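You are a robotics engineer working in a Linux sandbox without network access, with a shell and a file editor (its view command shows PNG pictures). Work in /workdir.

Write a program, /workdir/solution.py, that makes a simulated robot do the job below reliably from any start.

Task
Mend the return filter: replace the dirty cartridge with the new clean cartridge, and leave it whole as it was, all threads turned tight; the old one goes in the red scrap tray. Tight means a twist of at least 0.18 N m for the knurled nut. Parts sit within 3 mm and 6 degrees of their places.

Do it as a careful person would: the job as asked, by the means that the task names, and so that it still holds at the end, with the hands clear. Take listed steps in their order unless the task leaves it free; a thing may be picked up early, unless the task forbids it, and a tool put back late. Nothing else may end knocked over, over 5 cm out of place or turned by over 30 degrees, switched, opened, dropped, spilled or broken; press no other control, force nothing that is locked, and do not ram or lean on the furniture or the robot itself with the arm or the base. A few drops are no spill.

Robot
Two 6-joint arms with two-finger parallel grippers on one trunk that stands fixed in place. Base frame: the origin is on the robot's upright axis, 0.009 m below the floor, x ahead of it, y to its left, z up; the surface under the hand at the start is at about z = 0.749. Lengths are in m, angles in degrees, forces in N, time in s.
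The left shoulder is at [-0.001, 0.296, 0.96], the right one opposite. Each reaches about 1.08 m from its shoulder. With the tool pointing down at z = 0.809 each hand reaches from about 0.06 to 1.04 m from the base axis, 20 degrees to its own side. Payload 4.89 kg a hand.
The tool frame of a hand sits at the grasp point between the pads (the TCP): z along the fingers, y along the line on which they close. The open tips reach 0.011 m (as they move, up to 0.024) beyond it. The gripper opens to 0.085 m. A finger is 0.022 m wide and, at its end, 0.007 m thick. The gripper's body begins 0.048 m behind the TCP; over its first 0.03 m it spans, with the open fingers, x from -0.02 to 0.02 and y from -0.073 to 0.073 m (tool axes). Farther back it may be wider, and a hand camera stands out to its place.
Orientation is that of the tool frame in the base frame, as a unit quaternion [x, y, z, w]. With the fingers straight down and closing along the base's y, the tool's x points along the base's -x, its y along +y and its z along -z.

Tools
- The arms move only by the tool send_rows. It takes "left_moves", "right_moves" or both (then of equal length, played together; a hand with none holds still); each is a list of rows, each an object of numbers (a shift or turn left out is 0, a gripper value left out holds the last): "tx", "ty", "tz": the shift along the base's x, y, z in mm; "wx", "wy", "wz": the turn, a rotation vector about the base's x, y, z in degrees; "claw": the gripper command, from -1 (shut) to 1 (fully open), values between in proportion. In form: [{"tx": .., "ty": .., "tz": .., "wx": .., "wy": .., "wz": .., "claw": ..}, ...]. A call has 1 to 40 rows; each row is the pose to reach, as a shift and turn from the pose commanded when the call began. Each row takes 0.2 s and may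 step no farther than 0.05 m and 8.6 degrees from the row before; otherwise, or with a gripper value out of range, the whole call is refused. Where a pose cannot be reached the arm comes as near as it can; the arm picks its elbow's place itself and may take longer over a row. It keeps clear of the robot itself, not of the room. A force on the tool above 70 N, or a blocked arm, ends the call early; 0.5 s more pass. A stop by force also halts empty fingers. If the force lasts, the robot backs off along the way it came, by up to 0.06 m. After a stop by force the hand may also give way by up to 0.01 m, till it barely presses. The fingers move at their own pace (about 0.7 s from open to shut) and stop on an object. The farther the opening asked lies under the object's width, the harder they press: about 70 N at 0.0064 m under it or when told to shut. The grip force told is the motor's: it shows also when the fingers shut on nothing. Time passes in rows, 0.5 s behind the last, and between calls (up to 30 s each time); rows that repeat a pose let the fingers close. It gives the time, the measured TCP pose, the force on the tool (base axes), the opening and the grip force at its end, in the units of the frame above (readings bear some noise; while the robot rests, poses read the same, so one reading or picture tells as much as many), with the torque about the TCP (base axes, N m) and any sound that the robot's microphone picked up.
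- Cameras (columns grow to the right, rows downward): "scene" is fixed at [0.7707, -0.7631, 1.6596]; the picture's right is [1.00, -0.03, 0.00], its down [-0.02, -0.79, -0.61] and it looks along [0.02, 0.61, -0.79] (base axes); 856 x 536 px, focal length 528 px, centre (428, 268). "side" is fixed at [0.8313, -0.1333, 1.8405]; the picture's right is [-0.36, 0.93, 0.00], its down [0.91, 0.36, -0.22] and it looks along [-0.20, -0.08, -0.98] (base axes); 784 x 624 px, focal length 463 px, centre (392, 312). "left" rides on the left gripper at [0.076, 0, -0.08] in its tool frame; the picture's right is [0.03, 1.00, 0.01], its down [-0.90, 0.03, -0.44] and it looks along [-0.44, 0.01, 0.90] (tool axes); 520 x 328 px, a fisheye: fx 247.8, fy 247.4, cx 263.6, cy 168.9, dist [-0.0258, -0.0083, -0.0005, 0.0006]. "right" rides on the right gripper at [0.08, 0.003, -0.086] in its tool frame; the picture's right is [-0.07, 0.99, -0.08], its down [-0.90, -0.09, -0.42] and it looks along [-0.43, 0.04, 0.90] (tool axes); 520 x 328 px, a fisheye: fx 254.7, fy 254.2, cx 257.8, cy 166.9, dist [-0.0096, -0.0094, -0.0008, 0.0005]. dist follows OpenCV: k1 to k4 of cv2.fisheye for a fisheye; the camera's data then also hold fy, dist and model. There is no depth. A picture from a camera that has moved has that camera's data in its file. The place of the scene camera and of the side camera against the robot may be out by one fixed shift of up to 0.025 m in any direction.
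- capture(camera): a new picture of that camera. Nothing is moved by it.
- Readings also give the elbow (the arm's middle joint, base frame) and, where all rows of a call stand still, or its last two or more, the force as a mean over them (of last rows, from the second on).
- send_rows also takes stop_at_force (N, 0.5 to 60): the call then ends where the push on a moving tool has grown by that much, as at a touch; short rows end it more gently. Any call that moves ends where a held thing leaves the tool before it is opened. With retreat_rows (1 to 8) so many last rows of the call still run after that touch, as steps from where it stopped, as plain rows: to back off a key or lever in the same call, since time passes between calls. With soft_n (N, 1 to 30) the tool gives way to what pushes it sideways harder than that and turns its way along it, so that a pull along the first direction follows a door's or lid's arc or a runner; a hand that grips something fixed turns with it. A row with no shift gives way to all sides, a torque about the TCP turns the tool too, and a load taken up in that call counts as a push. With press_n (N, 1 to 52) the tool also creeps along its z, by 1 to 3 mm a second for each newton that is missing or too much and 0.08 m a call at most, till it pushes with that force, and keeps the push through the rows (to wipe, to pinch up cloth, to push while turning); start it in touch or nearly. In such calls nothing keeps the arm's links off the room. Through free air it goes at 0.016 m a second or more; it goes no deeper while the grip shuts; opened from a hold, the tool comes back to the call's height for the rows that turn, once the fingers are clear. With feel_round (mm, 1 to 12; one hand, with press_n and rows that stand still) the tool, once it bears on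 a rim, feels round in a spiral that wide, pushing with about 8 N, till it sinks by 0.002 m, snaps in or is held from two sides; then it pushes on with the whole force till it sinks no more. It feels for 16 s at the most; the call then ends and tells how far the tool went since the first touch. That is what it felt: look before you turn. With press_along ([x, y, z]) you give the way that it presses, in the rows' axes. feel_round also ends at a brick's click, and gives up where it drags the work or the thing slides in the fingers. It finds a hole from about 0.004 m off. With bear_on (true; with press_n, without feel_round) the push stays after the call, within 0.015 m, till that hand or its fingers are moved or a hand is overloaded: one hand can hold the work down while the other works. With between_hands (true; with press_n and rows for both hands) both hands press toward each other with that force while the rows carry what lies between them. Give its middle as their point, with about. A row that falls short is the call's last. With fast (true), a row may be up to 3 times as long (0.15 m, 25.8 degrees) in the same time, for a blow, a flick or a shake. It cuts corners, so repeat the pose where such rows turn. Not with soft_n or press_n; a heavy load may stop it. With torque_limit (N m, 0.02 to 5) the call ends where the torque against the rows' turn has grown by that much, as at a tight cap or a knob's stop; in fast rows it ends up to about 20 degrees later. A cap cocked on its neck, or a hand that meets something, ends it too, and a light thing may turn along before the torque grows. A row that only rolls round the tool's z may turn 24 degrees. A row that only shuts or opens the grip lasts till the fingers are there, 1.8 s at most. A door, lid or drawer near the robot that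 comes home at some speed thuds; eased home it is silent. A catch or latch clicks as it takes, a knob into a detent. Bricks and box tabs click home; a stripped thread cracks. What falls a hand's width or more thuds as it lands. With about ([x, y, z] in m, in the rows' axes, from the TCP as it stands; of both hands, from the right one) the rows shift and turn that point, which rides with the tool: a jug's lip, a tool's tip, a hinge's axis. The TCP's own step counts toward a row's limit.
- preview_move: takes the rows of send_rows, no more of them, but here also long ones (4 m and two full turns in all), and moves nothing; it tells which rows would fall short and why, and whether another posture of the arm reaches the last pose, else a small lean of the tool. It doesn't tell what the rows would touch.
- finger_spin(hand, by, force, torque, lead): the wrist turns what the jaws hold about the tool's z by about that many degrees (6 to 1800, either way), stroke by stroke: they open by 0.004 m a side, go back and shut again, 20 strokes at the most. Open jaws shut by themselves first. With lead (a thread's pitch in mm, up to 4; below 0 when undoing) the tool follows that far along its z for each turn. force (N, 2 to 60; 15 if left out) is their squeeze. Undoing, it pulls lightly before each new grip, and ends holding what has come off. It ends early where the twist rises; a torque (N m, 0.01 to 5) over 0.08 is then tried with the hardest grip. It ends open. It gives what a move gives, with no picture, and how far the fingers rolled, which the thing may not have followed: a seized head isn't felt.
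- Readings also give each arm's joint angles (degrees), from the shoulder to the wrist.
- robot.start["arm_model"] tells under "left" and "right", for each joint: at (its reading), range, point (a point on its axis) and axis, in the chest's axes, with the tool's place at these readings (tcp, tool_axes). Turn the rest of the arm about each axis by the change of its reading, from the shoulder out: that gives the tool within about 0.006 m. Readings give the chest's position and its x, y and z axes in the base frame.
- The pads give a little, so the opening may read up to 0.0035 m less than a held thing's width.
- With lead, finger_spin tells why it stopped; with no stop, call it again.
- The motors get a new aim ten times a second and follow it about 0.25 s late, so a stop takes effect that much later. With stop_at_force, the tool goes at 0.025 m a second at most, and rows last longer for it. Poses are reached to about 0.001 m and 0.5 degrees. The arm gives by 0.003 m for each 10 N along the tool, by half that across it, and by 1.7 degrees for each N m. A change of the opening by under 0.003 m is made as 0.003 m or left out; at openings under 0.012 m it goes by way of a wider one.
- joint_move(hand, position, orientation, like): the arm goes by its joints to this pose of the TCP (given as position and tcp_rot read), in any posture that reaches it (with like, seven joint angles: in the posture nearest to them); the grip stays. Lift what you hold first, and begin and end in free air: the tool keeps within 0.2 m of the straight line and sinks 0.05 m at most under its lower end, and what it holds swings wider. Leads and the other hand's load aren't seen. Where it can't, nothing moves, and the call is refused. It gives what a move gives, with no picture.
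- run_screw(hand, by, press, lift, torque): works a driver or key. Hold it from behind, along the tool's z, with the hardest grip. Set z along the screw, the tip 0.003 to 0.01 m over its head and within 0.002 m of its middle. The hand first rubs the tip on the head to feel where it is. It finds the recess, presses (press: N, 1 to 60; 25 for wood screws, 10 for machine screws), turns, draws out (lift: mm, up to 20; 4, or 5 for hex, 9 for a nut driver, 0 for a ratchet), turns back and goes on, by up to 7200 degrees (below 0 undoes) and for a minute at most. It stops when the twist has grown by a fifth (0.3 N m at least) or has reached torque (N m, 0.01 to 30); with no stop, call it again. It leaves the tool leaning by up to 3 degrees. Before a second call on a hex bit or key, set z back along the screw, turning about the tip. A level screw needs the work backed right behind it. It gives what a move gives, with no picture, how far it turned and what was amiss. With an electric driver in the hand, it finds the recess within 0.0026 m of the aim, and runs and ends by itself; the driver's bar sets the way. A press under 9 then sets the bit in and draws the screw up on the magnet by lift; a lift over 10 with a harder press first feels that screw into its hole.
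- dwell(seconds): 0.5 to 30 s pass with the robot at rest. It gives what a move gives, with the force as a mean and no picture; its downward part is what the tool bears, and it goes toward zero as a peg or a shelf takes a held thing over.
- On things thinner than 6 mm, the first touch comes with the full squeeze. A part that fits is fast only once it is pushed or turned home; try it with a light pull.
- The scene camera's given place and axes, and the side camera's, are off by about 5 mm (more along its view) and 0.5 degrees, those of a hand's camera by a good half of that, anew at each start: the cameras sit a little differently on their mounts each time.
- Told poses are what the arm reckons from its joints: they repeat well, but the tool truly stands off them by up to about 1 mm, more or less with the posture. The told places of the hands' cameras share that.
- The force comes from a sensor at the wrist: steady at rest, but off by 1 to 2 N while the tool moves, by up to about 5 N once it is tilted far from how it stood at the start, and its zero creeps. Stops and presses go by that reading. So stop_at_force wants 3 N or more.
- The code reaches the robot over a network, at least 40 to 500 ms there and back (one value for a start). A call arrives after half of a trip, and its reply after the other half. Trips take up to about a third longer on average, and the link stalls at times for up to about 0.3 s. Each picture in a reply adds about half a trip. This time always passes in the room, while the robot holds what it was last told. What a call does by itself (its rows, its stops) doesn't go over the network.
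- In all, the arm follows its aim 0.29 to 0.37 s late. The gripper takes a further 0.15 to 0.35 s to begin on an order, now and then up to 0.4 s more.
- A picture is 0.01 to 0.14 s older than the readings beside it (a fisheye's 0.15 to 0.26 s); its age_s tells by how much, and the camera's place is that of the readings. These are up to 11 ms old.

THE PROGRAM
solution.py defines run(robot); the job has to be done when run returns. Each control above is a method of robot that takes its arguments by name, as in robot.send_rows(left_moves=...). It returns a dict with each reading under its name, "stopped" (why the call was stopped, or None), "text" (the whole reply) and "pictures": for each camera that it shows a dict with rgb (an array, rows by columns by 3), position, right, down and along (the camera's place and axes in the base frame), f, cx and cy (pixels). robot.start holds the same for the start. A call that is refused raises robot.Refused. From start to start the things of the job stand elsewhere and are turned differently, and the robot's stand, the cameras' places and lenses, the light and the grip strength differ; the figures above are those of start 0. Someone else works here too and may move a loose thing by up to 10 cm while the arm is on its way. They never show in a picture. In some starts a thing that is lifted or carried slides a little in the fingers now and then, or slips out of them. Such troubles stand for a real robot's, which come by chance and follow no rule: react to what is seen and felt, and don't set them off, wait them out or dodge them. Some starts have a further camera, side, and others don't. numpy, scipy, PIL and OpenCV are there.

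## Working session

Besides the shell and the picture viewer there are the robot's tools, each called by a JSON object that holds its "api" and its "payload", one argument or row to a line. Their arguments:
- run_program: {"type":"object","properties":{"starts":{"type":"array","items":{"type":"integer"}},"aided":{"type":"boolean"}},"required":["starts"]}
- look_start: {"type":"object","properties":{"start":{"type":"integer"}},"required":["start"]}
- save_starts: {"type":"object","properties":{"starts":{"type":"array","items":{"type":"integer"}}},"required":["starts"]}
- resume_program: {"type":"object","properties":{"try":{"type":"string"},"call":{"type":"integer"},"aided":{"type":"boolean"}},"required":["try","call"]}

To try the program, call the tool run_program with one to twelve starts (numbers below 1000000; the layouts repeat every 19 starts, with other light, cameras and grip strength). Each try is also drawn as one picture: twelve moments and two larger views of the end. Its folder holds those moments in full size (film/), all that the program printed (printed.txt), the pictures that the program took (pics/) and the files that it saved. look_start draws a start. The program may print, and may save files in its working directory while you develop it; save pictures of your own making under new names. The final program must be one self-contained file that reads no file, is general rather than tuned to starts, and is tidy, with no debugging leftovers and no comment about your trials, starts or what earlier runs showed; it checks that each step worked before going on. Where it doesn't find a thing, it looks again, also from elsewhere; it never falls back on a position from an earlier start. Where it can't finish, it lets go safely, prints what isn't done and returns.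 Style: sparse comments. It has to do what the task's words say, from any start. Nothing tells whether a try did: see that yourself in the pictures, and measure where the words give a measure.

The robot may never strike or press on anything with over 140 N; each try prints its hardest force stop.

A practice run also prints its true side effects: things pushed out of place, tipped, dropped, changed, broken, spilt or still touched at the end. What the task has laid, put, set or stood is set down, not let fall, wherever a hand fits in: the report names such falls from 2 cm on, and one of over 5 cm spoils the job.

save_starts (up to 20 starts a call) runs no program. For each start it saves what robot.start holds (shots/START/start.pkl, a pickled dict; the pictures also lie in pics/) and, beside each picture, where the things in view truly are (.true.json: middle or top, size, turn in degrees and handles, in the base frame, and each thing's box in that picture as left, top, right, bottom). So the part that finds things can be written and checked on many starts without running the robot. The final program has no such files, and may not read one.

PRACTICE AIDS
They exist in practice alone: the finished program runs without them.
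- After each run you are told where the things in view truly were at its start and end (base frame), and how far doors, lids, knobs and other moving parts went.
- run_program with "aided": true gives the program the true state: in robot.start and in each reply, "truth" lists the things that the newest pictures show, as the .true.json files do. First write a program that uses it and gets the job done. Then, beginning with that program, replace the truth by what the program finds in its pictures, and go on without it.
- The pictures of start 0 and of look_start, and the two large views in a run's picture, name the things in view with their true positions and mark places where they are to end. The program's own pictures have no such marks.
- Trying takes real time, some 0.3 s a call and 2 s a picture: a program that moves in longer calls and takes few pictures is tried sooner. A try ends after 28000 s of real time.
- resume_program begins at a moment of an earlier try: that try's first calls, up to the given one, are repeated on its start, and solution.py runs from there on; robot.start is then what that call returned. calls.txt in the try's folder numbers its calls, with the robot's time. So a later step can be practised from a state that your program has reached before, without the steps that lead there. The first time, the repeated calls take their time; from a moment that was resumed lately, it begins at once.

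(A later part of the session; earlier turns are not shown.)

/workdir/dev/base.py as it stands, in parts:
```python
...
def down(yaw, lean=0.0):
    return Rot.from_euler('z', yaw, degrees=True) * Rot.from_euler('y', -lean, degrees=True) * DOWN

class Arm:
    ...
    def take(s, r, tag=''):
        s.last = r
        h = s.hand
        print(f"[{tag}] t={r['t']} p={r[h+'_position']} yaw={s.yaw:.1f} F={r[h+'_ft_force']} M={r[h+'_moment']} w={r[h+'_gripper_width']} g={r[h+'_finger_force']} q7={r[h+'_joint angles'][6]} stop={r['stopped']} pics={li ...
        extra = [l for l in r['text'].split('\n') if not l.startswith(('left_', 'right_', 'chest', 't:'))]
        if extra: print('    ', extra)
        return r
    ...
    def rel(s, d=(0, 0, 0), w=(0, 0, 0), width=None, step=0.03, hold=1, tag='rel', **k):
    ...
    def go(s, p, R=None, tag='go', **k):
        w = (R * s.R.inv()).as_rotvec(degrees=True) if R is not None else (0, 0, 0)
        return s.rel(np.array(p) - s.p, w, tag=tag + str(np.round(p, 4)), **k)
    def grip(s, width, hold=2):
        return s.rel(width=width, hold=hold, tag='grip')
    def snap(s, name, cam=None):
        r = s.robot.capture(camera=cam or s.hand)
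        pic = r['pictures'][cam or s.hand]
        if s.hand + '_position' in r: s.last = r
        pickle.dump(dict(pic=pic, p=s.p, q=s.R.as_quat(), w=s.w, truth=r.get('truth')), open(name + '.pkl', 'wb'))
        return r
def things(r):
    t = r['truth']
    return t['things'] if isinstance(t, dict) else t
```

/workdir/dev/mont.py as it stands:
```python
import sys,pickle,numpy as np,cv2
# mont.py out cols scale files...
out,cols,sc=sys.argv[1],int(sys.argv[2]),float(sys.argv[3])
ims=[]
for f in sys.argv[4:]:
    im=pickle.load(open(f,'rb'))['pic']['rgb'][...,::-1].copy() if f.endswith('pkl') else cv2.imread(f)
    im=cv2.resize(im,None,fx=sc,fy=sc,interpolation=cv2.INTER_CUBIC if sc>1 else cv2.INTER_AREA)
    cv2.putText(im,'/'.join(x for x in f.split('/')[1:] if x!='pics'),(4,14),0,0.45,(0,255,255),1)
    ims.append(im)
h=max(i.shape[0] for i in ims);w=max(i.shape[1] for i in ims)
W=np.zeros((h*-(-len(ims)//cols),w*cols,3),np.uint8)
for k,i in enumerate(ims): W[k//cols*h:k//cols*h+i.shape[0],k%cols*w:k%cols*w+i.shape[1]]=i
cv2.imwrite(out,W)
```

View /workdir/pics/z.png

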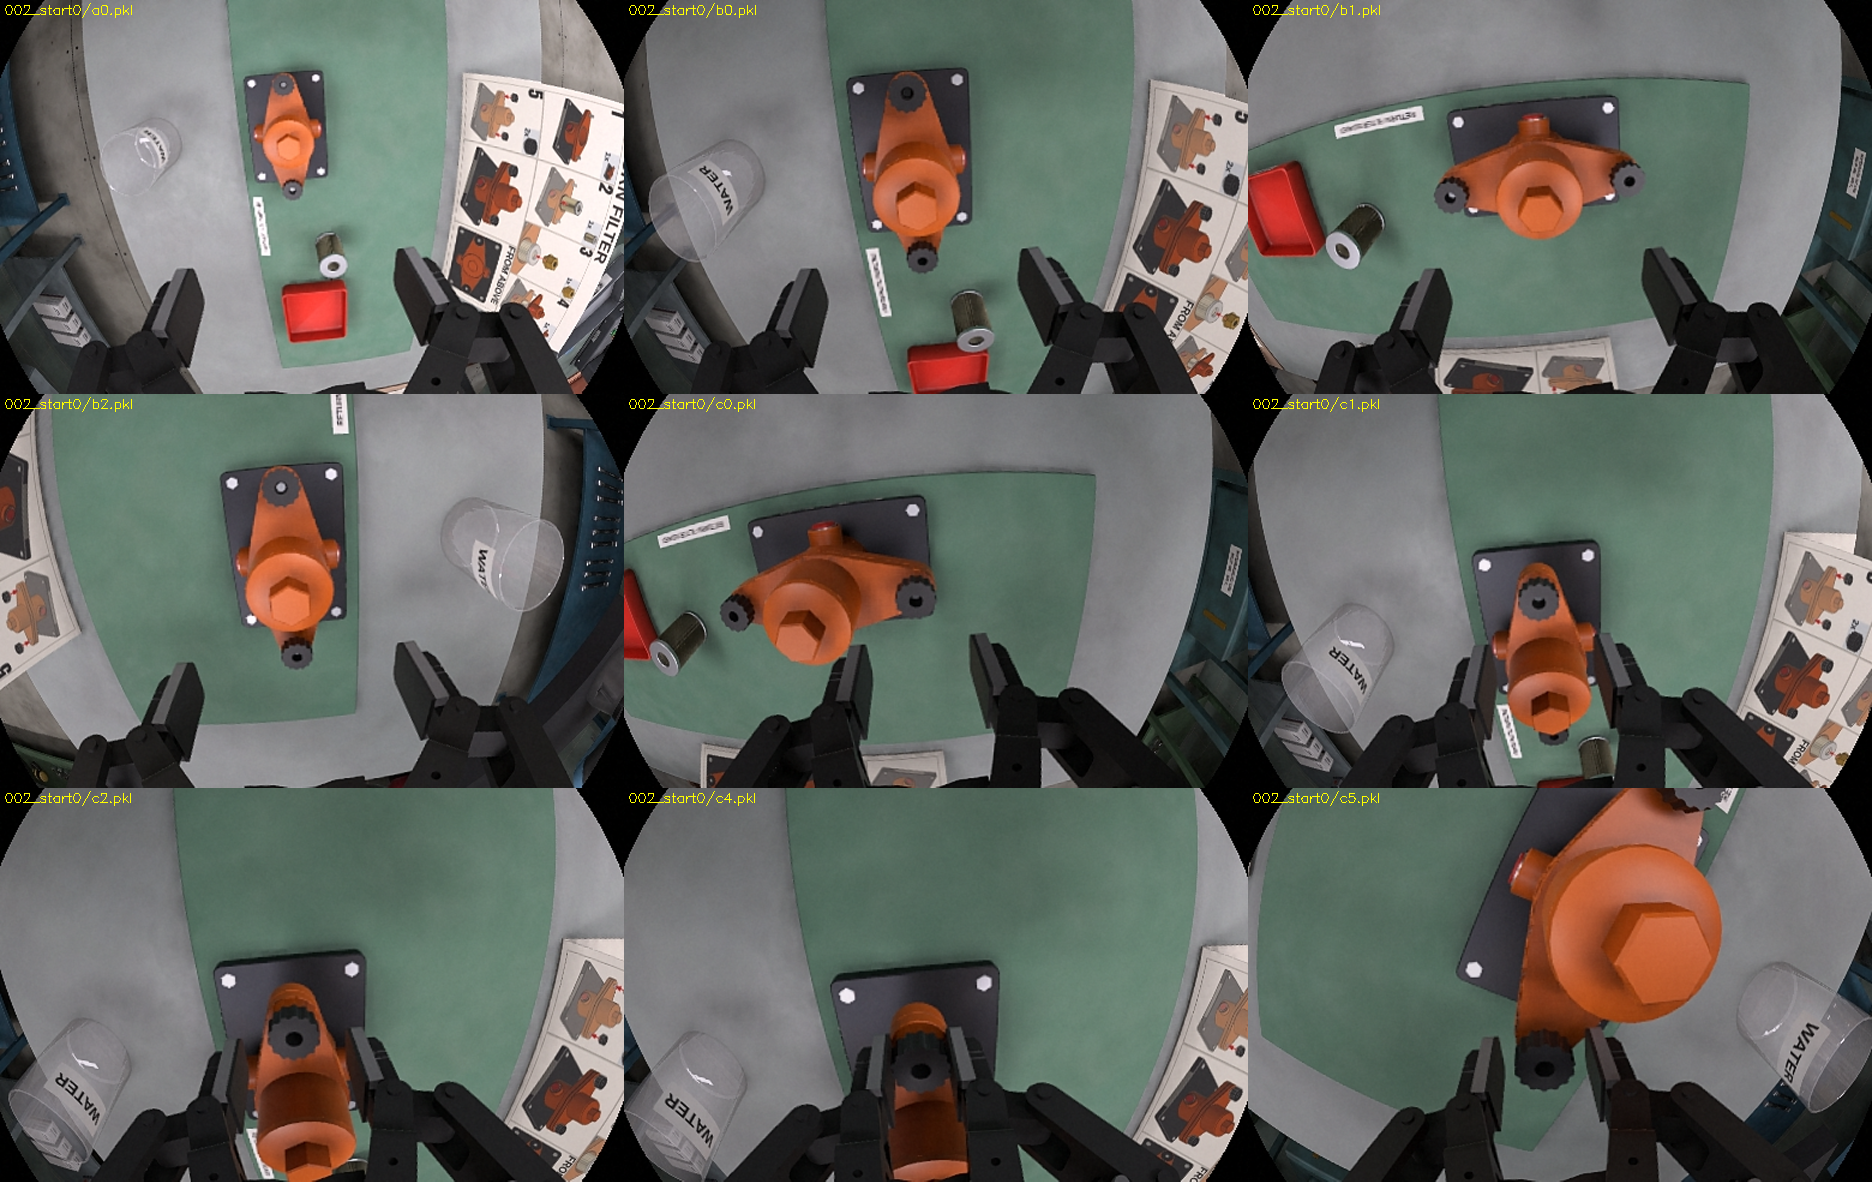

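```bash
cd /workdir; sed -i "s/if not l.startswith(('left_', 'right_', 'chest', 't:'))/if not l.startswith(('left', 'right', 'chest', 't:'))/; s/ pics={list(r.get('pictures',{}))}//" dev/base.py; cat > dev/e2.py <<'EOF'
def show(r, names):
    for t in things(r):
        if not any(k in t['name'] for k in ('tray','board','leaflet','jug','bowl','pump')): print('      ', t['name'], t.get('centre'), t['size'], t['yaw'], t.get('tilt'), t.get('foot_top_z'))
def run(robot):
    a = Arm(robot, 'right')
    c = np.array([0.740, -0.188, 0]); yaw = -47
    U = np.array([np.cos(np.radians(yaw)), np.sin(np.radians(yaw)), 0]); V = np.cross([0, 0, 1], U); Z = np.array([0, 0, 1.])
    for k, n in enumerate([np.array([0.696, -0.14, 0.835]), np.array([0.784, -0.235, 0.834])]):
        if k:
            a.go([n[0], n[1], 0.92], down(yaw), width=0.045)
            a.go(n + [0, 0, 0.04], down(yaw))
            a.go(n + [0, 0, 0.017], down(yaw), stop_at_force=8)
            a.grip(0.022)
        for i in range(4):
            r = a.take(robot.finger_spin(hand='right', by=-1800, force=15, lead=-1.5), 'spin')
            show(a.snap(f'n{k}_{i}'), 0)
            if a.w < 0.03: break
        a.rel([0, 0, 0.07]); a.snap(f'n{k}_up')
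        y0 = a.yaw
        q7 = a.last['right_joint angles'][6]
        a.rel(w=[0, 0, q7 - 57]); a.snap(f'n{k}_up2')
        P = c + U * (-0.12 + 0.07 * k) + V * 0.12
        a.go(P + Z * 0.92, down(yaw)); a.snap(f'n{k}_over')
        a.go(P + Z * 0.795); a.rel([0, 0, -0.025], stop_at_force=4, step=0.002)
        a.grip(0.045); a.go(P + Z * 0.92); show(a.snap(f'n{k}_parked'), 0)
    a.go(c + Z * 0.93, down(yaw), width=0.06); a.snap('cov0')
    a.go(c + Z * 0.889, down(yaw), stop_at_force=6); a.snap('cov1')
    a.grip(0.0); a.snap('cov2')
    a.rel([0, 0, 0.02], step=0.004); a.rel([0, 0, 0.07]); show(a.snap('cov3'), 0)
    P = c + U * 0.08 + V * 0.15
    a.go(P + Z * 0.98); a.snap('cov4')
    a.go(P + Z * 0.84); a.rel([0, 0, -0.025], stop_at_force=4, step=0.002)
    a.grip(0.06); a.go(P + Z * 0.95); a.snap('cov5')
    for i, dy in enumerate([0, 90, 180]):
        a.go(c + Z * 0.95, down(yaw + dy)); a.snap(f'in{i}')
        a.go(c + Z * 0.90, down(yaw + dy)); show(a.snap(f'inn{i}'), 0)
EOF
cat dev/base.py dev/e2.py > solution.py
```

```text
(no output)
```

{"api": "resume_program", "payload": {
  "try": "002_start0",
  "call": 19,
  "aided": true
}}

```text
start 0: the program ran to its end; ended at 468 s after 66 calls; force stops 0; side effects: none; picture: runs/003_start0/film.png
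truly, at the start (base frame, m): clean cartridge middle [0.913, -0.3, 0.791], turned -47.0 degrees; filter cover middle [0.74, -0.188, 0.85], turned -47.0 degrees; knurled nut middle [0.696, -0.14, 0.835], turned 72.0 degrees; knurled nut middle [0.784, -0.235, 0.834], turned 86.0 degrees; red scrap tray top [0.993, -0.431, 0.761], turned -47.0 degrees; water jug middle [0.593, -0.327, 0.804], turned 155.0 degrees
truly, at the end (base frame, m): clean cartridge middle [0.913, -0.3, 0.791], turned -47.0 degrees; bypass valve middle [0.738, -0.18, 0.846], turned -51.0 degrees; filter cover middle [0.902, -0.136, 0.789], turned -50.0 degrees; knurled nut middle [0.738, -0.026, 0.765], turned -110.0 degrees; knurled nut middle [0.794, -0.07, 0.765], turned -93.0 degrees; dirty cartridge middle [0.738, -0.18, 0.809], turned -51.0 degrees; red scrap tray top [0.993, -0.431, 0.761], turned -47.0 degrees; filter bowl middle [0.738, -0.179, 0.796], turned -51.0 degrees; water jug middle [0.593, -0.327, 0.804], turned 155.0 degrees; return filter board middle [0.915, -0.244, 0.753], turned -47.0 degrees; red scrap tray middle [0.993, -0.431, 0.773], turned -47.0 degrees; leaflet middle [1.106, -0.027, 0.882], turned -46.0 degrees
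.04, 0.07, -0.02] w=0.06 g=0.0 q7=56.4 stop=None
[go[ 0.74  -0.188  0.95 ]] t=456.1 p=[0.74, -0.1879, 0.9499] yaw=-47.0 F=[0.2, 0.4, -0.6] M=[-0.06, 0.03, -0.02] w=0.06 g=0.0 q7=55.1 stop=None
[go[ 0.74  -0.188  0.9  ]] t=457.6 p=[0.74, -0.1878, 0.8999] yaw=-47.0 F=[0.0, 0.1, 0.0] M=[0.0, 0.0, -0.01] w=0.06 g=0.0 q7=55.1 stop=None
       clean cartridge [0.913, -0.3, 0.791] [0.043, 0.043, 0.069] -47.0 0 [0.757, 0.826]
       bypass valve [0.738, -0.18, 0.846] [0.029, 0.029, 0.025] -51.0 0 [0.833, 0.859]
       filter cover [0.902, -0.136, 0.789] [0.157, 0.063, 0.064] -50.0 0 [0.757, 0.821]
       knurled nut [0.738, -0.026, 0.765] [0.025, 0.025, 0.017] -110.0 0 [0.757, 0.774]
       knurled nut [0.794, -0.07, 0.765] [0.025, 0.025, 0.017] -93.0 0 [0.757, 0.774]
       dirty cartridge [0.738, -0.18, 0.809] [0.043, 0.043, 0.069] -51.0 0 [0.775, 0.843]
[go[ 0.74  -0.188  0.95 ]] t=461.1 p=[0.7401, -0.1879, 0.9499] yaw=43.1 F=[-0.1, 0.4, -0.5] M=[-0.04, 0.0, -0.03] w=0.06 g=0.0 q7=-35.0 stop=None
[go[ 0.74  -0.188  0.9  ]] t=462.6 p=[0.74, -0.1887, 0.8999] yaw=43.1 F=[0.2, 0.6, 0.1] M=[-0.07, 0.05, -0.01] w=0.06 g=0.0 q7=-35.0 stop=None
       clean cartridge [0.913, -0.3, 0.791] [0.043, 0.043, 0.069] -47.0 0 [0.757, 0.826]
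       bypass valve [0.738, -0.18, 0.846] [0.029, 0.029, 0.025] -51.0 0 [0.833, 0.859]
       filter cover [0.902, -0.136, 0.789] [0.157, 0.063, 0.064] -50.0 0 [0.757, 0.821]
       knurled nut [0.738, -0.026, 0.765] [0.025, 0.025, 0.017] -110.0 0 [0.757, 0.774]
       knurled nut [0.794, -0.07, 0.765] [0.025, 0.025, 0.017] -93.0 0 [0.757, 0.774]
       dirty cartridge [0.738, -0.18, 0.809] [0.043, 0.043, 0.069] -51.0 0 [0.775, 0.843]
[go[ 0.74  -0.188  0.95 ]] t=466.2 p=[0.7399, -0.1876, 0.9501] yaw=132.9 F=[0.2, -0.2, -0.4] M=[0.04, 0.04, -0.03] w=0.06 g=0.1 q7=-124.9 stop=None
[go[ 0.74  -0.188  0.9  ]] t=467.8 p=[0.7403, -0.1881, 0.8998] yaw=132.9 F=[0.6, 0.6, 0.0] M=[-0.08, 0.1, -0.02] w=0.06 g=0.0 q7=-124.7 stop=None
       clean cartridge [0.913, -0.3, 0.791] [0.043, 0.043, 0.069] -47.0 0 [0.757, 0.826]
       bypass valve [0.738, -0.18, 0.846] [0.029, 0.029, 0.025] -51.0 0 [0.833, 0.859]
       filter cover [0.902, -0.136, 0.789] [0.157, 0.063, 0.064] -50.0 0 [0.757, 0.821]
       knurled nut [0.738, -0.026, 0.765] [0.025, 0.025, 0.017] -110.0 0 [0.757, 0.774]
       knurled nut [0.794, -0.07, 0.765] [0.025, 0.025, 0.017] -93.0 0 [0.757, 0.774]
       dirty cartridge [0.738, -0.18, 0.809] [0.043, 0.043, 0.069] -51.0 0 [0.775, 0.843]
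```

```bash
cd /workdir; R=runs/003_start0; grep -v "clean cart" $R/printed.txt | head -75 | cut -c1-230; ls $R/*.pkl | xargs -n1 basename | tr '\n' ' '; python3 dev/mont.py pics/z.png 3 1.2 $R/{n0_up,n0_over,n1_parked,cov2,cov4,cov5,in1,inn0,inn1}.pkl
```

```text
[spin] t=155.6 p=[0.6957, -0.1405, 0.859] yaw=163.3 F=[0.1, 0.8, -0.6] M=[-0.11, 0.04, -0.01] w=0.0376 g=0.1 q7=-151.1 stop=None
     ['fingers rolled: -720.0', 'strokes: 5']
       filter cover [0.739, -0.189, 0.85] [0.157, 0.063, 0.064] -47.0 0 [0.818, 0.881]
       knurled nut [0.696, -0.14, 0.841] [0.025, 0.025, 0.017] -79.0 0 [0.833, 0.849]
       knurled nut [0.784, -0.235, 0.834] [0.025, 0.025, 0.017] 86.0 0 [0.826, 0.843]
[spin] t=173.8 p=[0.6965, -0.1408, 0.8639] yaw=163.3 F=[-0.1, 0.6, -0.5] M=[-0.11, -0.01, -0.01] w=0.0253 g=69.8 q7=-151.1 stop=it has come off its thread and is still held
     ['fingers rolled: -180.0', 'strokes: 2', 'stopped: it has come off its thread and is still held']
       filter cover [0.739, -0.189, 0.85] [0.157, 0.063, 0.064] -47.0 0 [0.818, 0.881]
       knurled nut [0.696, -0.14, 0.846] [0.025, 0.025, 0.017] 100.0 2 [0.837, 0.855]
       knurled nut [0.784, -0.235, 0.834] [0.025, 0.025, 0.017] 86.0 0 [0.826, 0.843]
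[rel] t=175.5 p=[0.6961, -0.1409, 0.9348] yaw=163.3 F=[0.3, 0.1, -0.8] M=[-0.02, 0.06, -0.01] w=0.0253 g=70.1 q7=-151.1 stop=None
[rel] t=182.0 p=[0.6968, -0.1403, 0.9345] yaw=-44.6 F=[0.5, 0.4, -0.2] M=[-0.05, 0.08, -0.01] w=0.0253 g=69.8 q7=57.6 stop=None
[go[ 0.7459 -0.0184  0.92  ]] t=184.1 p=[0.7457, -0.0183, 0.9199] yaw=-47.1 F=[0.1, -0.5, -0.8] M=[0.07, 0.01, -0.01] w=0.0253 g=69.9 q7=67.7 stop=None
[go[ 0.7459 -0.0184  0.795 ]] t=186.2 p=[0.7458, -0.0186, 0.7948] yaw=-47.1 F=[0.4, -0.1, 0.2] M=[0.01, 0.07, -0.01] w=0.0253 g=70.2 q7=67.7 stop=None
[rel] t=188.7 p=[0.7455, -0.0188, 0.783] yaw=-47.1 F=[0.4, 0.3, 0.8] M=[-0.04, 0.05, 0.0] w=0.0253 g=70.0 q7=67.7 stop=stopped in row 9 (right hand): the force on the tool changed by as much as was asked; the commanded pose now li
     ["stopped in row 9 (right hand): the force on the tool changed by as much as was asked; the commanded pose now lies on the row's line, as far along as the tool got"]
[grip] t=190.4 p=[0.7455, -0.0188, 0.783] yaw=-47.1 F=[0.3, 0.4, 0.2] M=[-0.06, 0.06, 0.0] w=0.0448 g=0.0 q7=67.7 stop=None
[go[ 0.7459 -0.0184  0.92  ]] t=192.3 p=[0.7457, -0.0187, 0.9206] yaw=-47.1 F=[0.5, -0.2, -0.5] M=[0.03, 0.08, -0.01] w=0.0448 g=0.0 q7=67.7 stop=None
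       filter cover [0.739, -0.189, 0.85] [0.157, 0.063, 0.064] -47.0 0 [0.818, 0.881]
       knurled nut [0.738, -0.026, 0.765] [0.025, 0.025, 0.017] -110.0 0 [0.757, 0.774]
       knurled nut [0.784, -0.235, 0.834] [0.025, 0.025, 0.017] 86.0 0 [0.826, 0.843]
[go[ 0.784 -0.235  0.92 ]] t=195.0 p=[0.7845, -0.2349, 0.9199] yaw=-47.1 F=[0.4, 0.2, -0.5] M=[-0.04, 0.07, -0.01] w=0.0448 g=0.0 q7=51.1 stop=None
[go[ 0.784 -0.235  0.874]] t=196.3 p=[0.7838, -0.2349, 0.8731] yaw=-47.1 F=[0.6, 1.3, 0.0] M=[-0.19, 0.09, 0.0] w=0.0448 g=0.0 q7=51.1 stop=None
[go[ 0.784 -0.235  0.851]] t=198.1 p=[0.7839, -0.2348, 0.851] yaw=-46.7 F=[0.6, 0.3, 0.3] M=[-0.05, 0.1, 0.01] w=0.0448 g=0.0 q7=50.7 stop=None
[grip] t=200.5 p=[0.7838, -0.2349, 0.8512] yaw=-46.7 F=[1.4, 0.3, 0.4] M=[-0.19, 0.2, 0.0] w=0.0253 g=19.9 q7=50.8 stop=None
[spin] t=266.2 p=[0.7783, -0.2287, 0.8598] yaw=153.0 F=[0.9, 0.8, -0.3] M=[-0.11, 0.14, -0.02] w=0.0851 g=0.1 q7=-148.1 stop=None
     ['fingers rolled: -560.0', 'strokes: 4']
       filter cover [0.737, -0.179, 0.85] [0.157, 0.063, 0.064] -51.0 0 [0.818, 0.881]
       knurled nut [0.738, -0.026, 0.765] [0.025, 0.025, 0.017] -110.0 0 [0.757, 0.774]
       knurled nut [0.779, -0.23, 0.836] [0.025, 0.025, 0.017] -76.0 0 [0.828, 0.845]
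[spin] t=331.4 p=[0.7784, -0.2296, 0.8625] yaw=152.9 F=[0.1, 0.3, -0.1] M=[-0.05, 0.02, -0.01] w=0.038 g=0.2 q7=-148.6 stop=None
     ['fingers rolled: -720.0', 'strokes: 5']
       filter cover [0.737, -0.179, 0.85] [0.157, 0.063, 0.064] -51.0 0 [0.818, 0.881]
       knurled nut [0.738, -0.026, 0.765] [0.025, 0.025, 0.017] -110.0 0 [0.757, 0.774]
       knurled nut [0.779, -0.23, 0.839] [0.025, 0.025, 0.017] -74.0 0 [0.83, 0.847]
[spin] t=396.6 p=[0.7787, -0.2291, 0.8655] yaw=154.7 F=[0.3, 0.4, -0.2] M=[-0.06, 0.06, -0.01] w=0.038 g=0.0 q7=-150.0 stop=None
     ['fingers rolled: -720.0', 'strokes: 5']
       filter cover [0.737, -0.179, 0.85] [0.157, 0.063, 0.064] -51.0 0 [0.818, 0.881]
       knurled nut [0.738, -0.026, 0.765] [0.025, 0.025, 0.017] -110.0 0 [0.757, 0.774]
       knurled nut [0.779, -0.229, 0.841] [0.025, 0.025, 0.017] -72.0 0 [0.833, 0.849]
[spin] t=414.8 p=[0.7792, -0.2295, 0.8715] yaw=154.8 F=[0.9, 0.4, -1.0] M=[-0.06, 0.13, -0.02] w=0.0256 g=69.4 q7=-150.2 stop=it has come off its thread and is still held
     ['fingers rolled: -180.0', 'strokes: 2', 'stopped: it has come off its thread and is still held']
       filter cover [0.737, -0.179, 0.85] [0.157, 0.063, 0.064] -51.0 0 [0.818, 0.881]
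       knurled nut [0.738, -0.026, 0.765] [0.025, 0.025, 0.017] -110.0 0 [0.757, 0.774]
       knurled nut [0.779, -0.23, 0.847] [0.025, 0.025, 0.017] 109.0 2 [0.838, 0.856]
[rel] t=416.5 p=[0.7786, -0.2296, 0.9414] yaw=154.8 F=[0.4, 0.8, -0.9] M=[-0.12, 0.07, -0.03] w=0.0256 g=69.4 q7=-150.2 stop=None
[rel] t=422.8 p=[0.7795, -0.2294, 0.9415] yaw=-52.3 F=[0.6, 0.6, -0.8] M=[-0.09, 0.09, -0.02] w=0.0256 g=70.2 q7=56.6 stop=None
[go[ 0.7937 -0.0696  0.92  ]] t=425.2 p=[0.7933, -0.0693, 0.9199] yaw=-46.9 F=[0.1, 0.7, -0.7] M=[-0.1, 0.02, -0.01] w=0.0256 g=69.5 q7=63.0 stop=None
[go[ 0.7937 -0.0696  0.795 ]] t=427.3 p=[0.7935, -0.07, 0.7949] yaw=-46.9 F=[0.2, 0.4, -0.4] M=[-0.07, 0.04, -0.01] w=0.0256 g=69.7 q7=62.9 stop=None
[rel] t=429.1 p=[0.7939, -0.0698, 0.7899] yaw=-46.9 F=[0.1, 0.5, -0.3] M=[-0.05, 0.02, 0.0] w=0.0256 g=69.6 q7=62.9 stop=stopped in row 6 (right hand): the force on the tool changed by as much as was asked; the commanded pose now 
     ["stopped in row 6 (right hand): the force on the tool changed by as much as was asked; the commanded pose now lies on the row's line, as far along as the tool got"]
[grip] t=430.8 p=[0.7939, -0.0698, 0.79] yaw=-46.9 F=[0.3, 0.4, -0.3] M=[-0.05, 0.05, -0.01] w=0.0448 g=0.1 q7=62.9 stop=None
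[go[ 0.7937 -0.0696  0.92  ]] t=432.7 p=[0.7935, -0.0699, 0.9202] yaw=-46.9 F=[0.5, 0.7, -0.2] M=[-0.1, 0.08, -0.01] w=0.0448 g=0.0 q7=62.9 stop=None
       filter cover [0.737, -0.179, 0.85] [0.157, 0.063, 0.064] -51.0 0 [0.818, 0.881]
       knurled nut [0.738, -0.026, 0.765] [0.025, 0.025, 0.017] -110.0 0 [0.757, 0.774]
       knurled nut [0.794, -0.07, 0.765] [0.025, 0.025, 0.017] -93.0 0 [0.757, 0.774]
[go[ 0.74  -0.188  0.93 ]] t=434.8 p=[0.7404, -0.1883, 0.9295] yaw=-47.0 F=[0.1, 0.8, -0.9] M=[-0.11, 0.03, -0.01] w=0.06 g=0.0 q7=55.0 stop=None
[go[ 0.74  -0.188  0.889]] t=437.5 p=[0.7396, -0.1881, 0.8891] yaw=-46.9 F=[0.6, 0.1, 0.1] M=[-0.01, 0.1, 0.0] w=0.06 g=0.1 q7=55.0 stop=None
[grip] t=439.6 p=[0.7413, -0.1865, 0.8911] yaw=-47.0 F=[4.6, 3.1, 2.9] M=[0.21, -0.16, -0.04] w=0.0243 g=69.2 q7=55.0 stop=None
[rel] t=441.7 p=[0.7397, -0.1874, 0.9083] yaw=-47.0 F=[1.4, 0.9, -2.8] M=[-0.06, 0.11, -0.02] w=0.0243 g=69.5 q7=55.1 stop=None
[rel] t=443.2 p=[0.7396, -0.1878, 0.9792] yaw=-47.0 F=[0.3, 0.5, -2.0] M=[-0.09, 0.05, -0.03] w=0.0243 g=69.5 q7=55.1 stop=None
       filter cover [0.735, -0.182, 0.939] [0.157, 0.063, 0.064] -51.0 1 [0.906, 0.971]
       knurled nut [0.738, -0.026, 0.765] [0.025, 0.025, 0.017] -110.0 0 [0.757, 0.774]
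       knurled nut [0.794, -0.07, 0.765] [0.025, 0.025, 0.017] -93.0 0 [0.757, 0.774]
[go[ 0.9043 -0.1442  0.98  ]] t=445.7 p=[0.9023, -0.1447, 0.979] yaw=-47.0 F=[-0.2, 0.5, -2.4] M=[-0.08, -0.01, -0.01] w=0.0243 g=69.5 q7=56.4 stop=None
[go[ 0.9043 -0.1442  0.84  ]] t=447.8 p=[0.9064, -0.1433, 0.8406] yaw=-47.0 F=[-0.1, 0.3, -2.1] M=[-0.05, -0.01, -0.01] w=0.0243 g=69.9 q7=56.5 stop=None
[rel] t=450.2 p=[0.9064, -0.1433, 0.83] yaw=-47.0 F=[1.1, 0.5, -1.9] M=[-0.07, 0.16, -0.01] w=0.0239 g=70.1 q7=56.5 stop=stopped in row 9 (right hand): the force on the tool changed by as much as was asked; the commanded pose now 
     ["stopped in row 9 (right hand): the force on the tool changed by as much as was asked; the commanded pose now lies on the row's line, as far along as the tool got"]
[grip] t=452.1 p=[0.9064, -0.1432, 0.8301] yaw=-47.0 F=[0.7, 0.4, 0.3] M=[-0.05, 0.12, -0.01] w=0.06 g=0.0 q7=56.5 stop=None
[go[ 0.9043 -0.1442  0.95  ]] t=453.8 p=[0.9042, -0.1444, 0.95] yaw=-47.0 F=[0.4, 0.4, -0.8] M=[-0.04, 0.07, -0.02] w=0.06 g=0.0 q7=56.4 stop=None
[go[ 0.74  -0.188  0.95 ]] t=456.1 p=[0.74, -0.1879, 0.9499] yaw=-47.0 F=[0.2, 0.4, -0.6] M=[-0.06, 0.03, -0.02] w=0.06 g=0.0 q7=55.1 stop=None
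[go[ 0.74  -0.188  0.9  ]] t=457.6 p=[0.74, -0.1878, 0.8999] yaw=-47.0 F=[0.0, 0.1, 0.0] M=[0.0, 0.0, -0.01] w=0.06 g=0.0 q7=55.1 stop=None
       bypass valve [0.738, -0.18, 0.846] [0.029, 0.029, 0.025] -51.0 0 [0.833, 0.859]
       filter cover [0.902, -0.136, 0.789] [0.157, 0.063, 0.064] -50.0 0 [0.757, 0.821]
       knurled nut [0.738, -0.026, 0.765] [0.025, 0.025, 0.017] -110.0 0 [0.757, 0.774]
cov0.pkl cov1.pkl cov2.pkl cov3.pkl cov4.pkl cov5.pkl in0.pkl in1.pkl in2.pkl inn0.pkl inn1.pkl inn2.pkl n0_0.pkl n0_1.pkl n0_over.pkl n0_parked.pkl n0_up.pkl n0_up2.pkl n1_0.pkl n1_1.pkl n1_2.pkl n1_3.pkl n1_over.pkl n1_parked.pkl n1_up.pkl n1_up2.pkl 
```

View /workdir/pics/z.png

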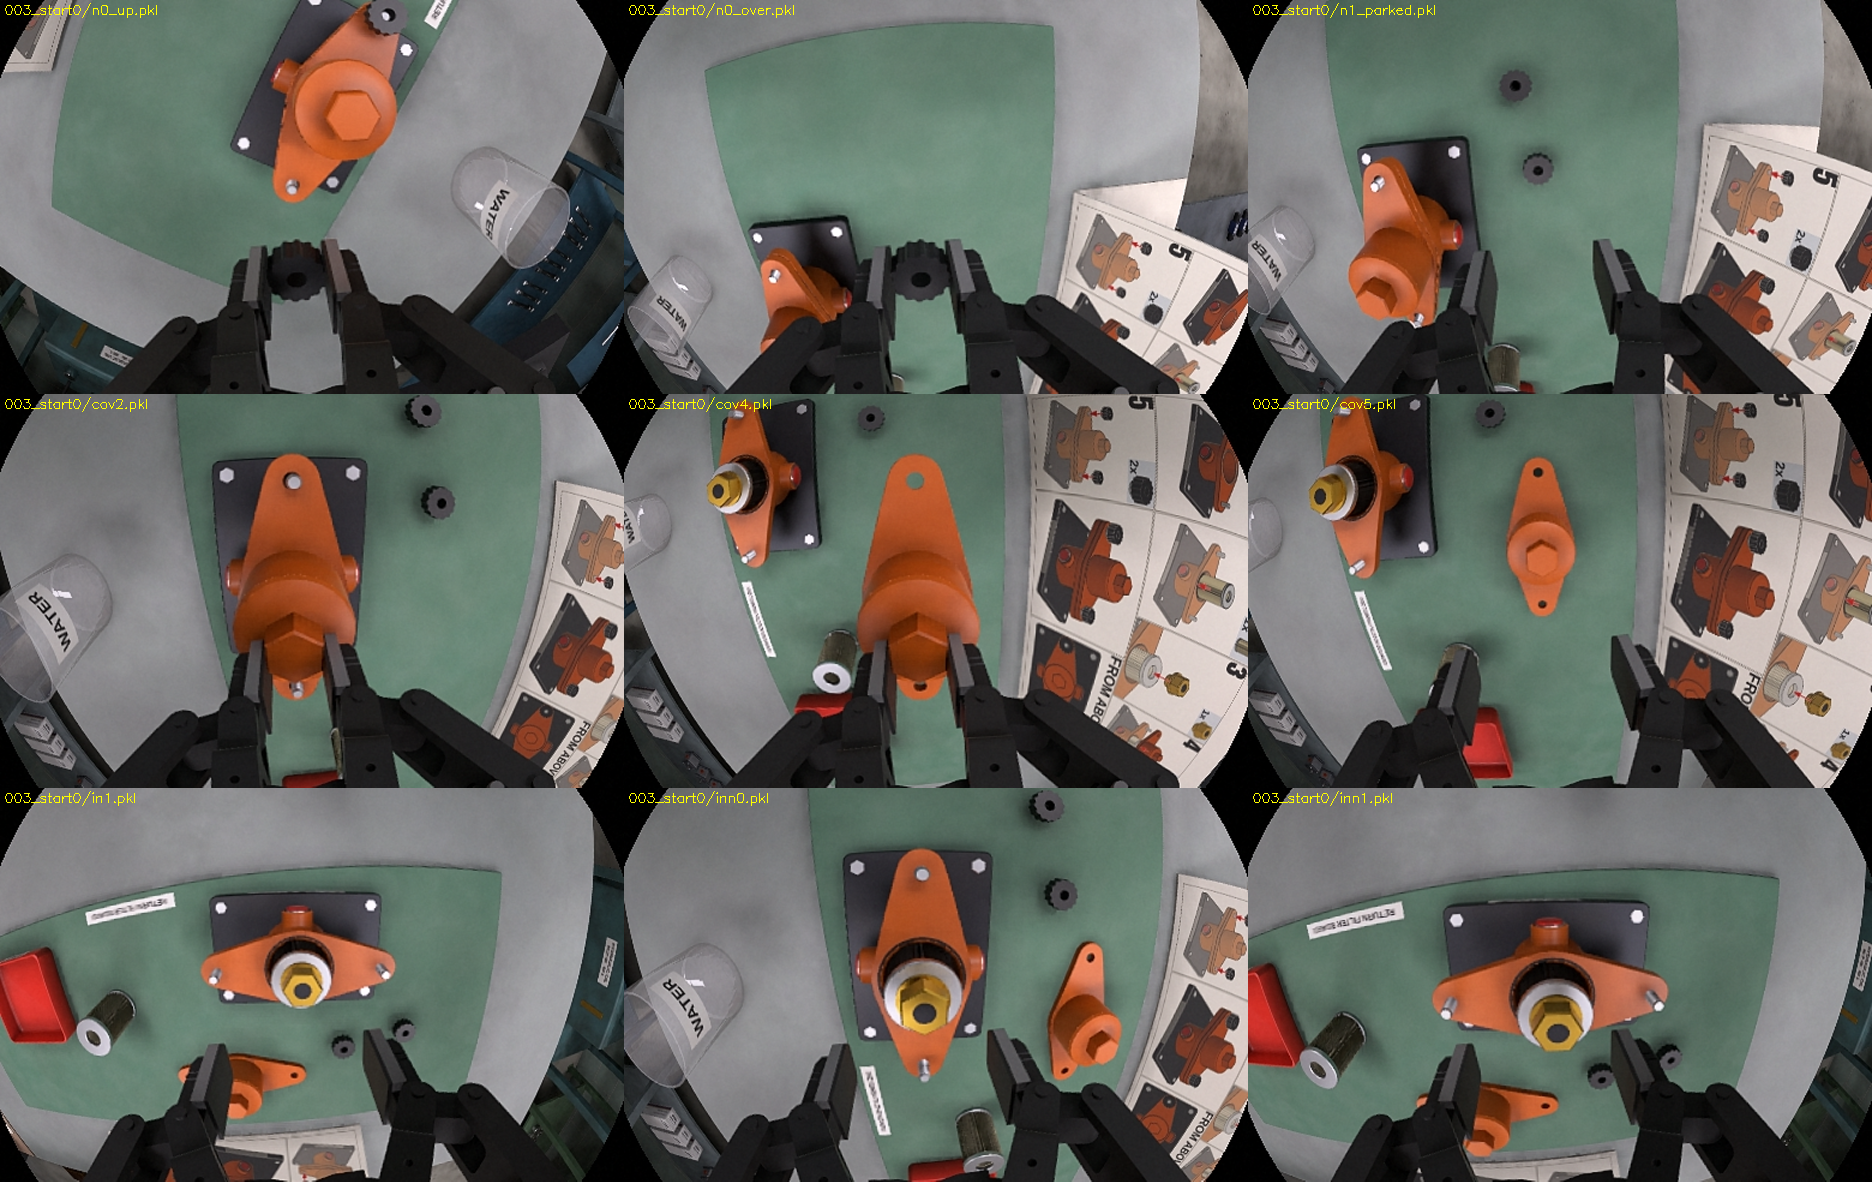

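```bash
cd /workdir
sed -i "s/stop={r\['stopped'\]}/stop={str(r['stopped'])[:25]}/" dev/base.py
cat > dev/e3.py <<'EOF'
def show(r, *names):
    for t in things(r):
        if any(k in t['name'] for k in names): print('      ', t['name'], t.get('centre'), t['yaw'], t.get('tilt'), t.get('foot_top_z'))
def run(robot):
    a = Arm(robot, 'right')
    c = np.array([0.738, -0.1795, 0]); yaw = -51
    U = np.array([np.cos(np.radians(yaw)), np.sin(np.radians(yaw)), 0]); V = np.cross([0, 0, 1], U); Z = np.array([0, 0, 1.])
    a.go(c + Z * 0.91, down(yaw), width=0.045)
    a.go(c + Z * 0.8695, down(yaw)); a.go(c + Z * 0.8695, down(yaw)); a.grip(0); a.snap('v0')
    a.rel([0, 0, 0.004]); a.rel([0, 0, 0.02], step=0.004); show(a.snap('v1'), 'valve', 'dirty', 'bowl')
    PV = c - U * 0.16
    a.go(PV + Z * 0.895); a.snap('v2'); a.go(PV + Z * 0.80); a.rel([0, 0, -0.02], stop_at_force=4, step=0.002)
    a.grip(0.04); a.go(PV + Z * 0.9); show(a.snap('v3'), 'valve')
    R = down(135, -22); zt = R.apply([0, 0, 1])
    G = c + Z * 0.835 - zt * 0.012
    a.go(G + Z * 0.06, down(45), width=0.065); a.go(G + Z * 0.06, R); a.snap('d0')
    a.go(G, R); a.go(G, R); a.grip(0); a.snap('d1')
    a.rel([0, 0, 0.004]); a.rel([0, 0, 0.07], step=0.005); show(a.snap('d2'), 'dirty', 'bowl')
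    a.rel([0, 0, 0.01])
    T = np.array([0.993, -0.431, 0]) - zt * 0.012
    a.go(T + Z * 0.90); a.snap('d3'); a.go(T + Z * 0.83); a.rel([0, 0, -0.02], stop_at_force=4, step=0.002)
    print(a.last['right_joint angles'], a.last['right_elbow']); a.snap('d3s', 'scene'); a.snap('d3t', 'side')
    a.grip(0.065); a.rel([0, 0, 0.06]); show(a.snap('d4'), 'dirty')
    C = np.array([0.913, -0.3, 0])
    a.go(C + Z * 0.9, down(100)); a.snap('k0'); a.go(C + Z * 0.9, down(yaw)); a.snap('k1')
    a.go(C + Z * 0.826, down(yaw)); a.go(C + Z * 0.826, down(yaw)); a.grip(0); a.snap('k2')
    a.go(C + Z * 0.915); a.go(c + Z * 0.915); show(a.snap('k3'), 'clean'); a.go(c + Z * 0.892, down(yaw)); a.go(c + Z * 0.892, down(yaw)); a.snap('k4')
    a.rel([0, 0, -0.055], stop_at_force=6, step=0.004); show(a.snap('k5'), 'clean', 'bowl')
    a.grip(0.06); a.go(c + Z * 0.9, width=0.045); show(a.snap('k6'), 'clean', 'bowl')
    v = [np.array(t['centre']) for t in things(a.snap('k6')) if 'valve' in t['name']][0] * [1, 1, 0]
    a.go(v + Z * 0.9); a.go(v + Z * 0.84); a.snap('w0'); a.go(v + Z * 0.793); a.go(v + Z * 0.793); a.grip(0)
    a.go(v + Z * 0.89); a.go(c + Z * 0.89); a.go(c + Z * 0.885, down(yaw)); a.snap('w1')
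    a.rel([0, 0, -0.02], stop_at_force=6, step=0.002); show(a.snap('w2'), 'clean', 'bowl', 'valve')
    a.grip(0.045); a.go(c + Z * 0.92); show(a.snap('w3'), 'clean', 'bowl', 'valve')
    K = np.array([0.902, -0.136, 0])
    a.go(K + Z * 0.9, down(-50)); a.snap('x0'); a.go(K + Z * 0.832); a.go(K + Z * 0.832); a.grip(0); a.snap('x1')
    a.go(K + Z * 0.945); a.go(c + Z * 0.945, down(yaw)); a.go(c + Z * 0.94, down(yaw)); show(a.snap('x2'), 'cover')
    a.rel([0, 0, -0.055], stop_at_force=6, step=0.003); show(a.snap('x3'), 'cover', 'bowl')
    a.grip(0.045); a.go(c + Z * 0.93); r = a.snap('x4'); show(r, 'cover', 'bowl')
    N = np.array([0.738, -0.026, 0]); S = c - U * 0.0643
    a.go(N + Z * 0.93); a.go(N + Z * 0.83); a.snap('y0'); a.go(N + Z * 0.784); a.go(N + Z * 0.784); a.grip(0); a.snap('y1')
    a.go(N + Z * 0.88); a.go(S + Z * 0.88); a.go(S + Z * 0.867, down(yaw)); a.snap('y2')
    a.rel([0, 0, -0.015], stop_at_force=5, step=0.002); show(a.snap('y3'), 'nut', 'bowl')
    for i in range(5):
        r = a.take(robot.finger_spin(hand='right', by=1800, force=15, lead=1.25, torque=0.25), 'spin')
        show(a.snap(f'z{i}'), 'nut', 'bowl')
        if r['stopped']: break
EOF
cat dev/base.py dev/e3.py > solution.py
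```

```text
(no output)
```

{"api": "resume_program", "payload": {
  "try": "003_start0",
  "call": 65,
  "aided": true
}}

```text
start 0: the program crashed; ended at 517 s after 55 calls; force stops 2, the hardest at 85 N; side effects: rf bowl was pushed out of place; picture: runs/004_start0/film.png
truly, at the start (base frame, m): clean cartridge middle [0.913, -0.3, 0.791], turned -47.0 degrees; filter cover middle [0.74, -0.188, 0.85], turned -47.0 degrees; knurled nut middle [0.696, -0.14, 0.835], turned 72.0 degrees; knurled nut middle [0.784, -0.235, 0.834], turned 86.0 degrees; red scrap tray top [0.993, -0.431, 0.761], turned -47.0 degrees; water jug middle [0.593, -0.327, 0.804], turned 155.0 degrees
truly, at the end (base frame, m): clean cartridge middle [0.738, -0.179, 0.791], turned -47.0 degrees; filter cover middle [0.646, -0.065, 0.85], turned -51.0 degrees; knurled nut middle [0.738, -0.026, 0.765], turned -110.0 degrees; knurled nut middle [0.794, -0.07, 0.765], turned -93.0 degrees; red scrap tray top [0.993, -0.43, 0.761], turned -47.0 degrees; filter bowl middle [0.646, -0.064, 0.796], turned -51.0 degrees; water jug middle [0.593, -0.327, 0.804], turned 155.0 degrees; return filter board middle [0.915, -0.244, 0.753], turned -47.0 degrees; red scrap tray middle [0.993, -0.43, 0.773], turned -47.0 degrees; leaflet middle [1.106, -0.027, 0.882], turned -46.0 degrees
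, -0.2999, 0.8251] yaw=-51.0 F=[0.5, 0.2, 0.6] M=[-0.03, 0.08, -0.02] w=0.0648 g=0.0 q7=50.1 stop=None
     ['stops so far: 2, the hardest at 85 N']
[grip] t=502.8 p=[0.9132, -0.3, 0.8253] yaw=-51.0 F=[0.2, 0.7, 0.6] M=[-0.09, 0.04, -0.01] w=0.0428 g=68.0 q7=50.1 stop=None
     ['stops so far: 2, the hardest at 85 N']
[go[ 0.913 -0.3    0.915]] t=504.5 p=[0.9132, -0.3001, 0.9154] yaw=-50.9 F=[-0.1, 0.5, -1.4] M=[-0.07, 0.0, -0.02] w=0.0428 g=68.5 q7=50.1 stop=None
     ['stops so far: 2, the hardest at 85 N']
[go[ 0.738  -0.1795  0.915 ]] t=507.0 p=[0.7372, -0.1789, 0.915] yaw=-50.9 F=[0.7, 0.6, -0.8] M=[-0.08, 0.1, -0.03] w=0.0428 g=68.5 q7=59.9 stop=None
     ['stops so far: 2, the hardest at 85 N']
       clean cartridge [0.737, -0.179, 0.881] -47.0 0 [0.846, 0.915]
[go[ 0.738  -0.1795  0.892 ]] t=508.3 p=[0.7385, -0.1796, 0.8917] yaw=-51.1 F=[0.1, 0.7, -0.6] M=[-0.11, 0.02, -0.01] w=0.0428 g=68.5 q7=59.8 stop=None
     ['stops so far: 2, the hardest at 85 N']
[go[ 0.738  -0.1795  0.892 ]] t=509.4 p=[0.7385, -0.1794, 0.8925] yaw=-50.9 F=[0.6, 0.1, -0.9] M=[-0.02, 0.1, -0.02] w=0.0428 g=68.4 q7=59.9 stop=None
     ['stops so far: 2, the hardest at 85 N']
[rel] t=513.3 p=[0.7385, -0.1791, 0.8378] yaw=-51.1 F=[0.7, -0.3, -0.3] M=[0.05, 0.11, -0.01] w=0.0428 g=68.2 q7=59.9 stop=None
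     ['stops so far: 2, the hardest at 85 N']
       clean cartridge [0.738, -0.179, 0.803] -47.0 0 [0.769, 0.838]
       filter bowl [0.646, -0.064, 0.796] -51.0 0 [0.757, 0.834]
[grip] t=515.4 p=[0.7386, -0.1791, 0.8377] yaw=-51.1 F=[0.7, -0.2, 0.9] M=[0.04, 0.1, -0.01] w=0.0597 g=0.0 q7=60.0 stop=None
     ['stops so far: 2, the hardest at 85 N']
[go[ 0.738  -0.1795  0.9   ]] t=516.9 p=[0.737, -0.1797, 0.8999] yaw=-51.1 F=[0.6, 0.3, -0.2] M=[-0.03, 0.1, -0.03] w=0.0448 g=0.1 q7=59.9 stop=None
     ['stops so far: 2, the hardest at 85 N']
       clean cartridge [0.738, -0.179, 0.791] -47.0 0 [0.757, 0.826]
       filter bowl [0.646, -0.064, 0.796] -51.0 0 [0.757, 0.834]
Traceback (most recent call last):
  File "solution.py", line 84, in run
    v = [np.array(t['centre']) for t in things(a.snap('k6')) if 'valve' in t['name']][0] * [1, 1, 0]
        ~~~~~~~~~~~~~~~~~~~~~~~~~~~~~~~~~~~~~~~~~~~~~~~~~~~~~~~~~~~~~~~~~~~~~~~~~~~~~^^^
IndexError: list index out of range
```

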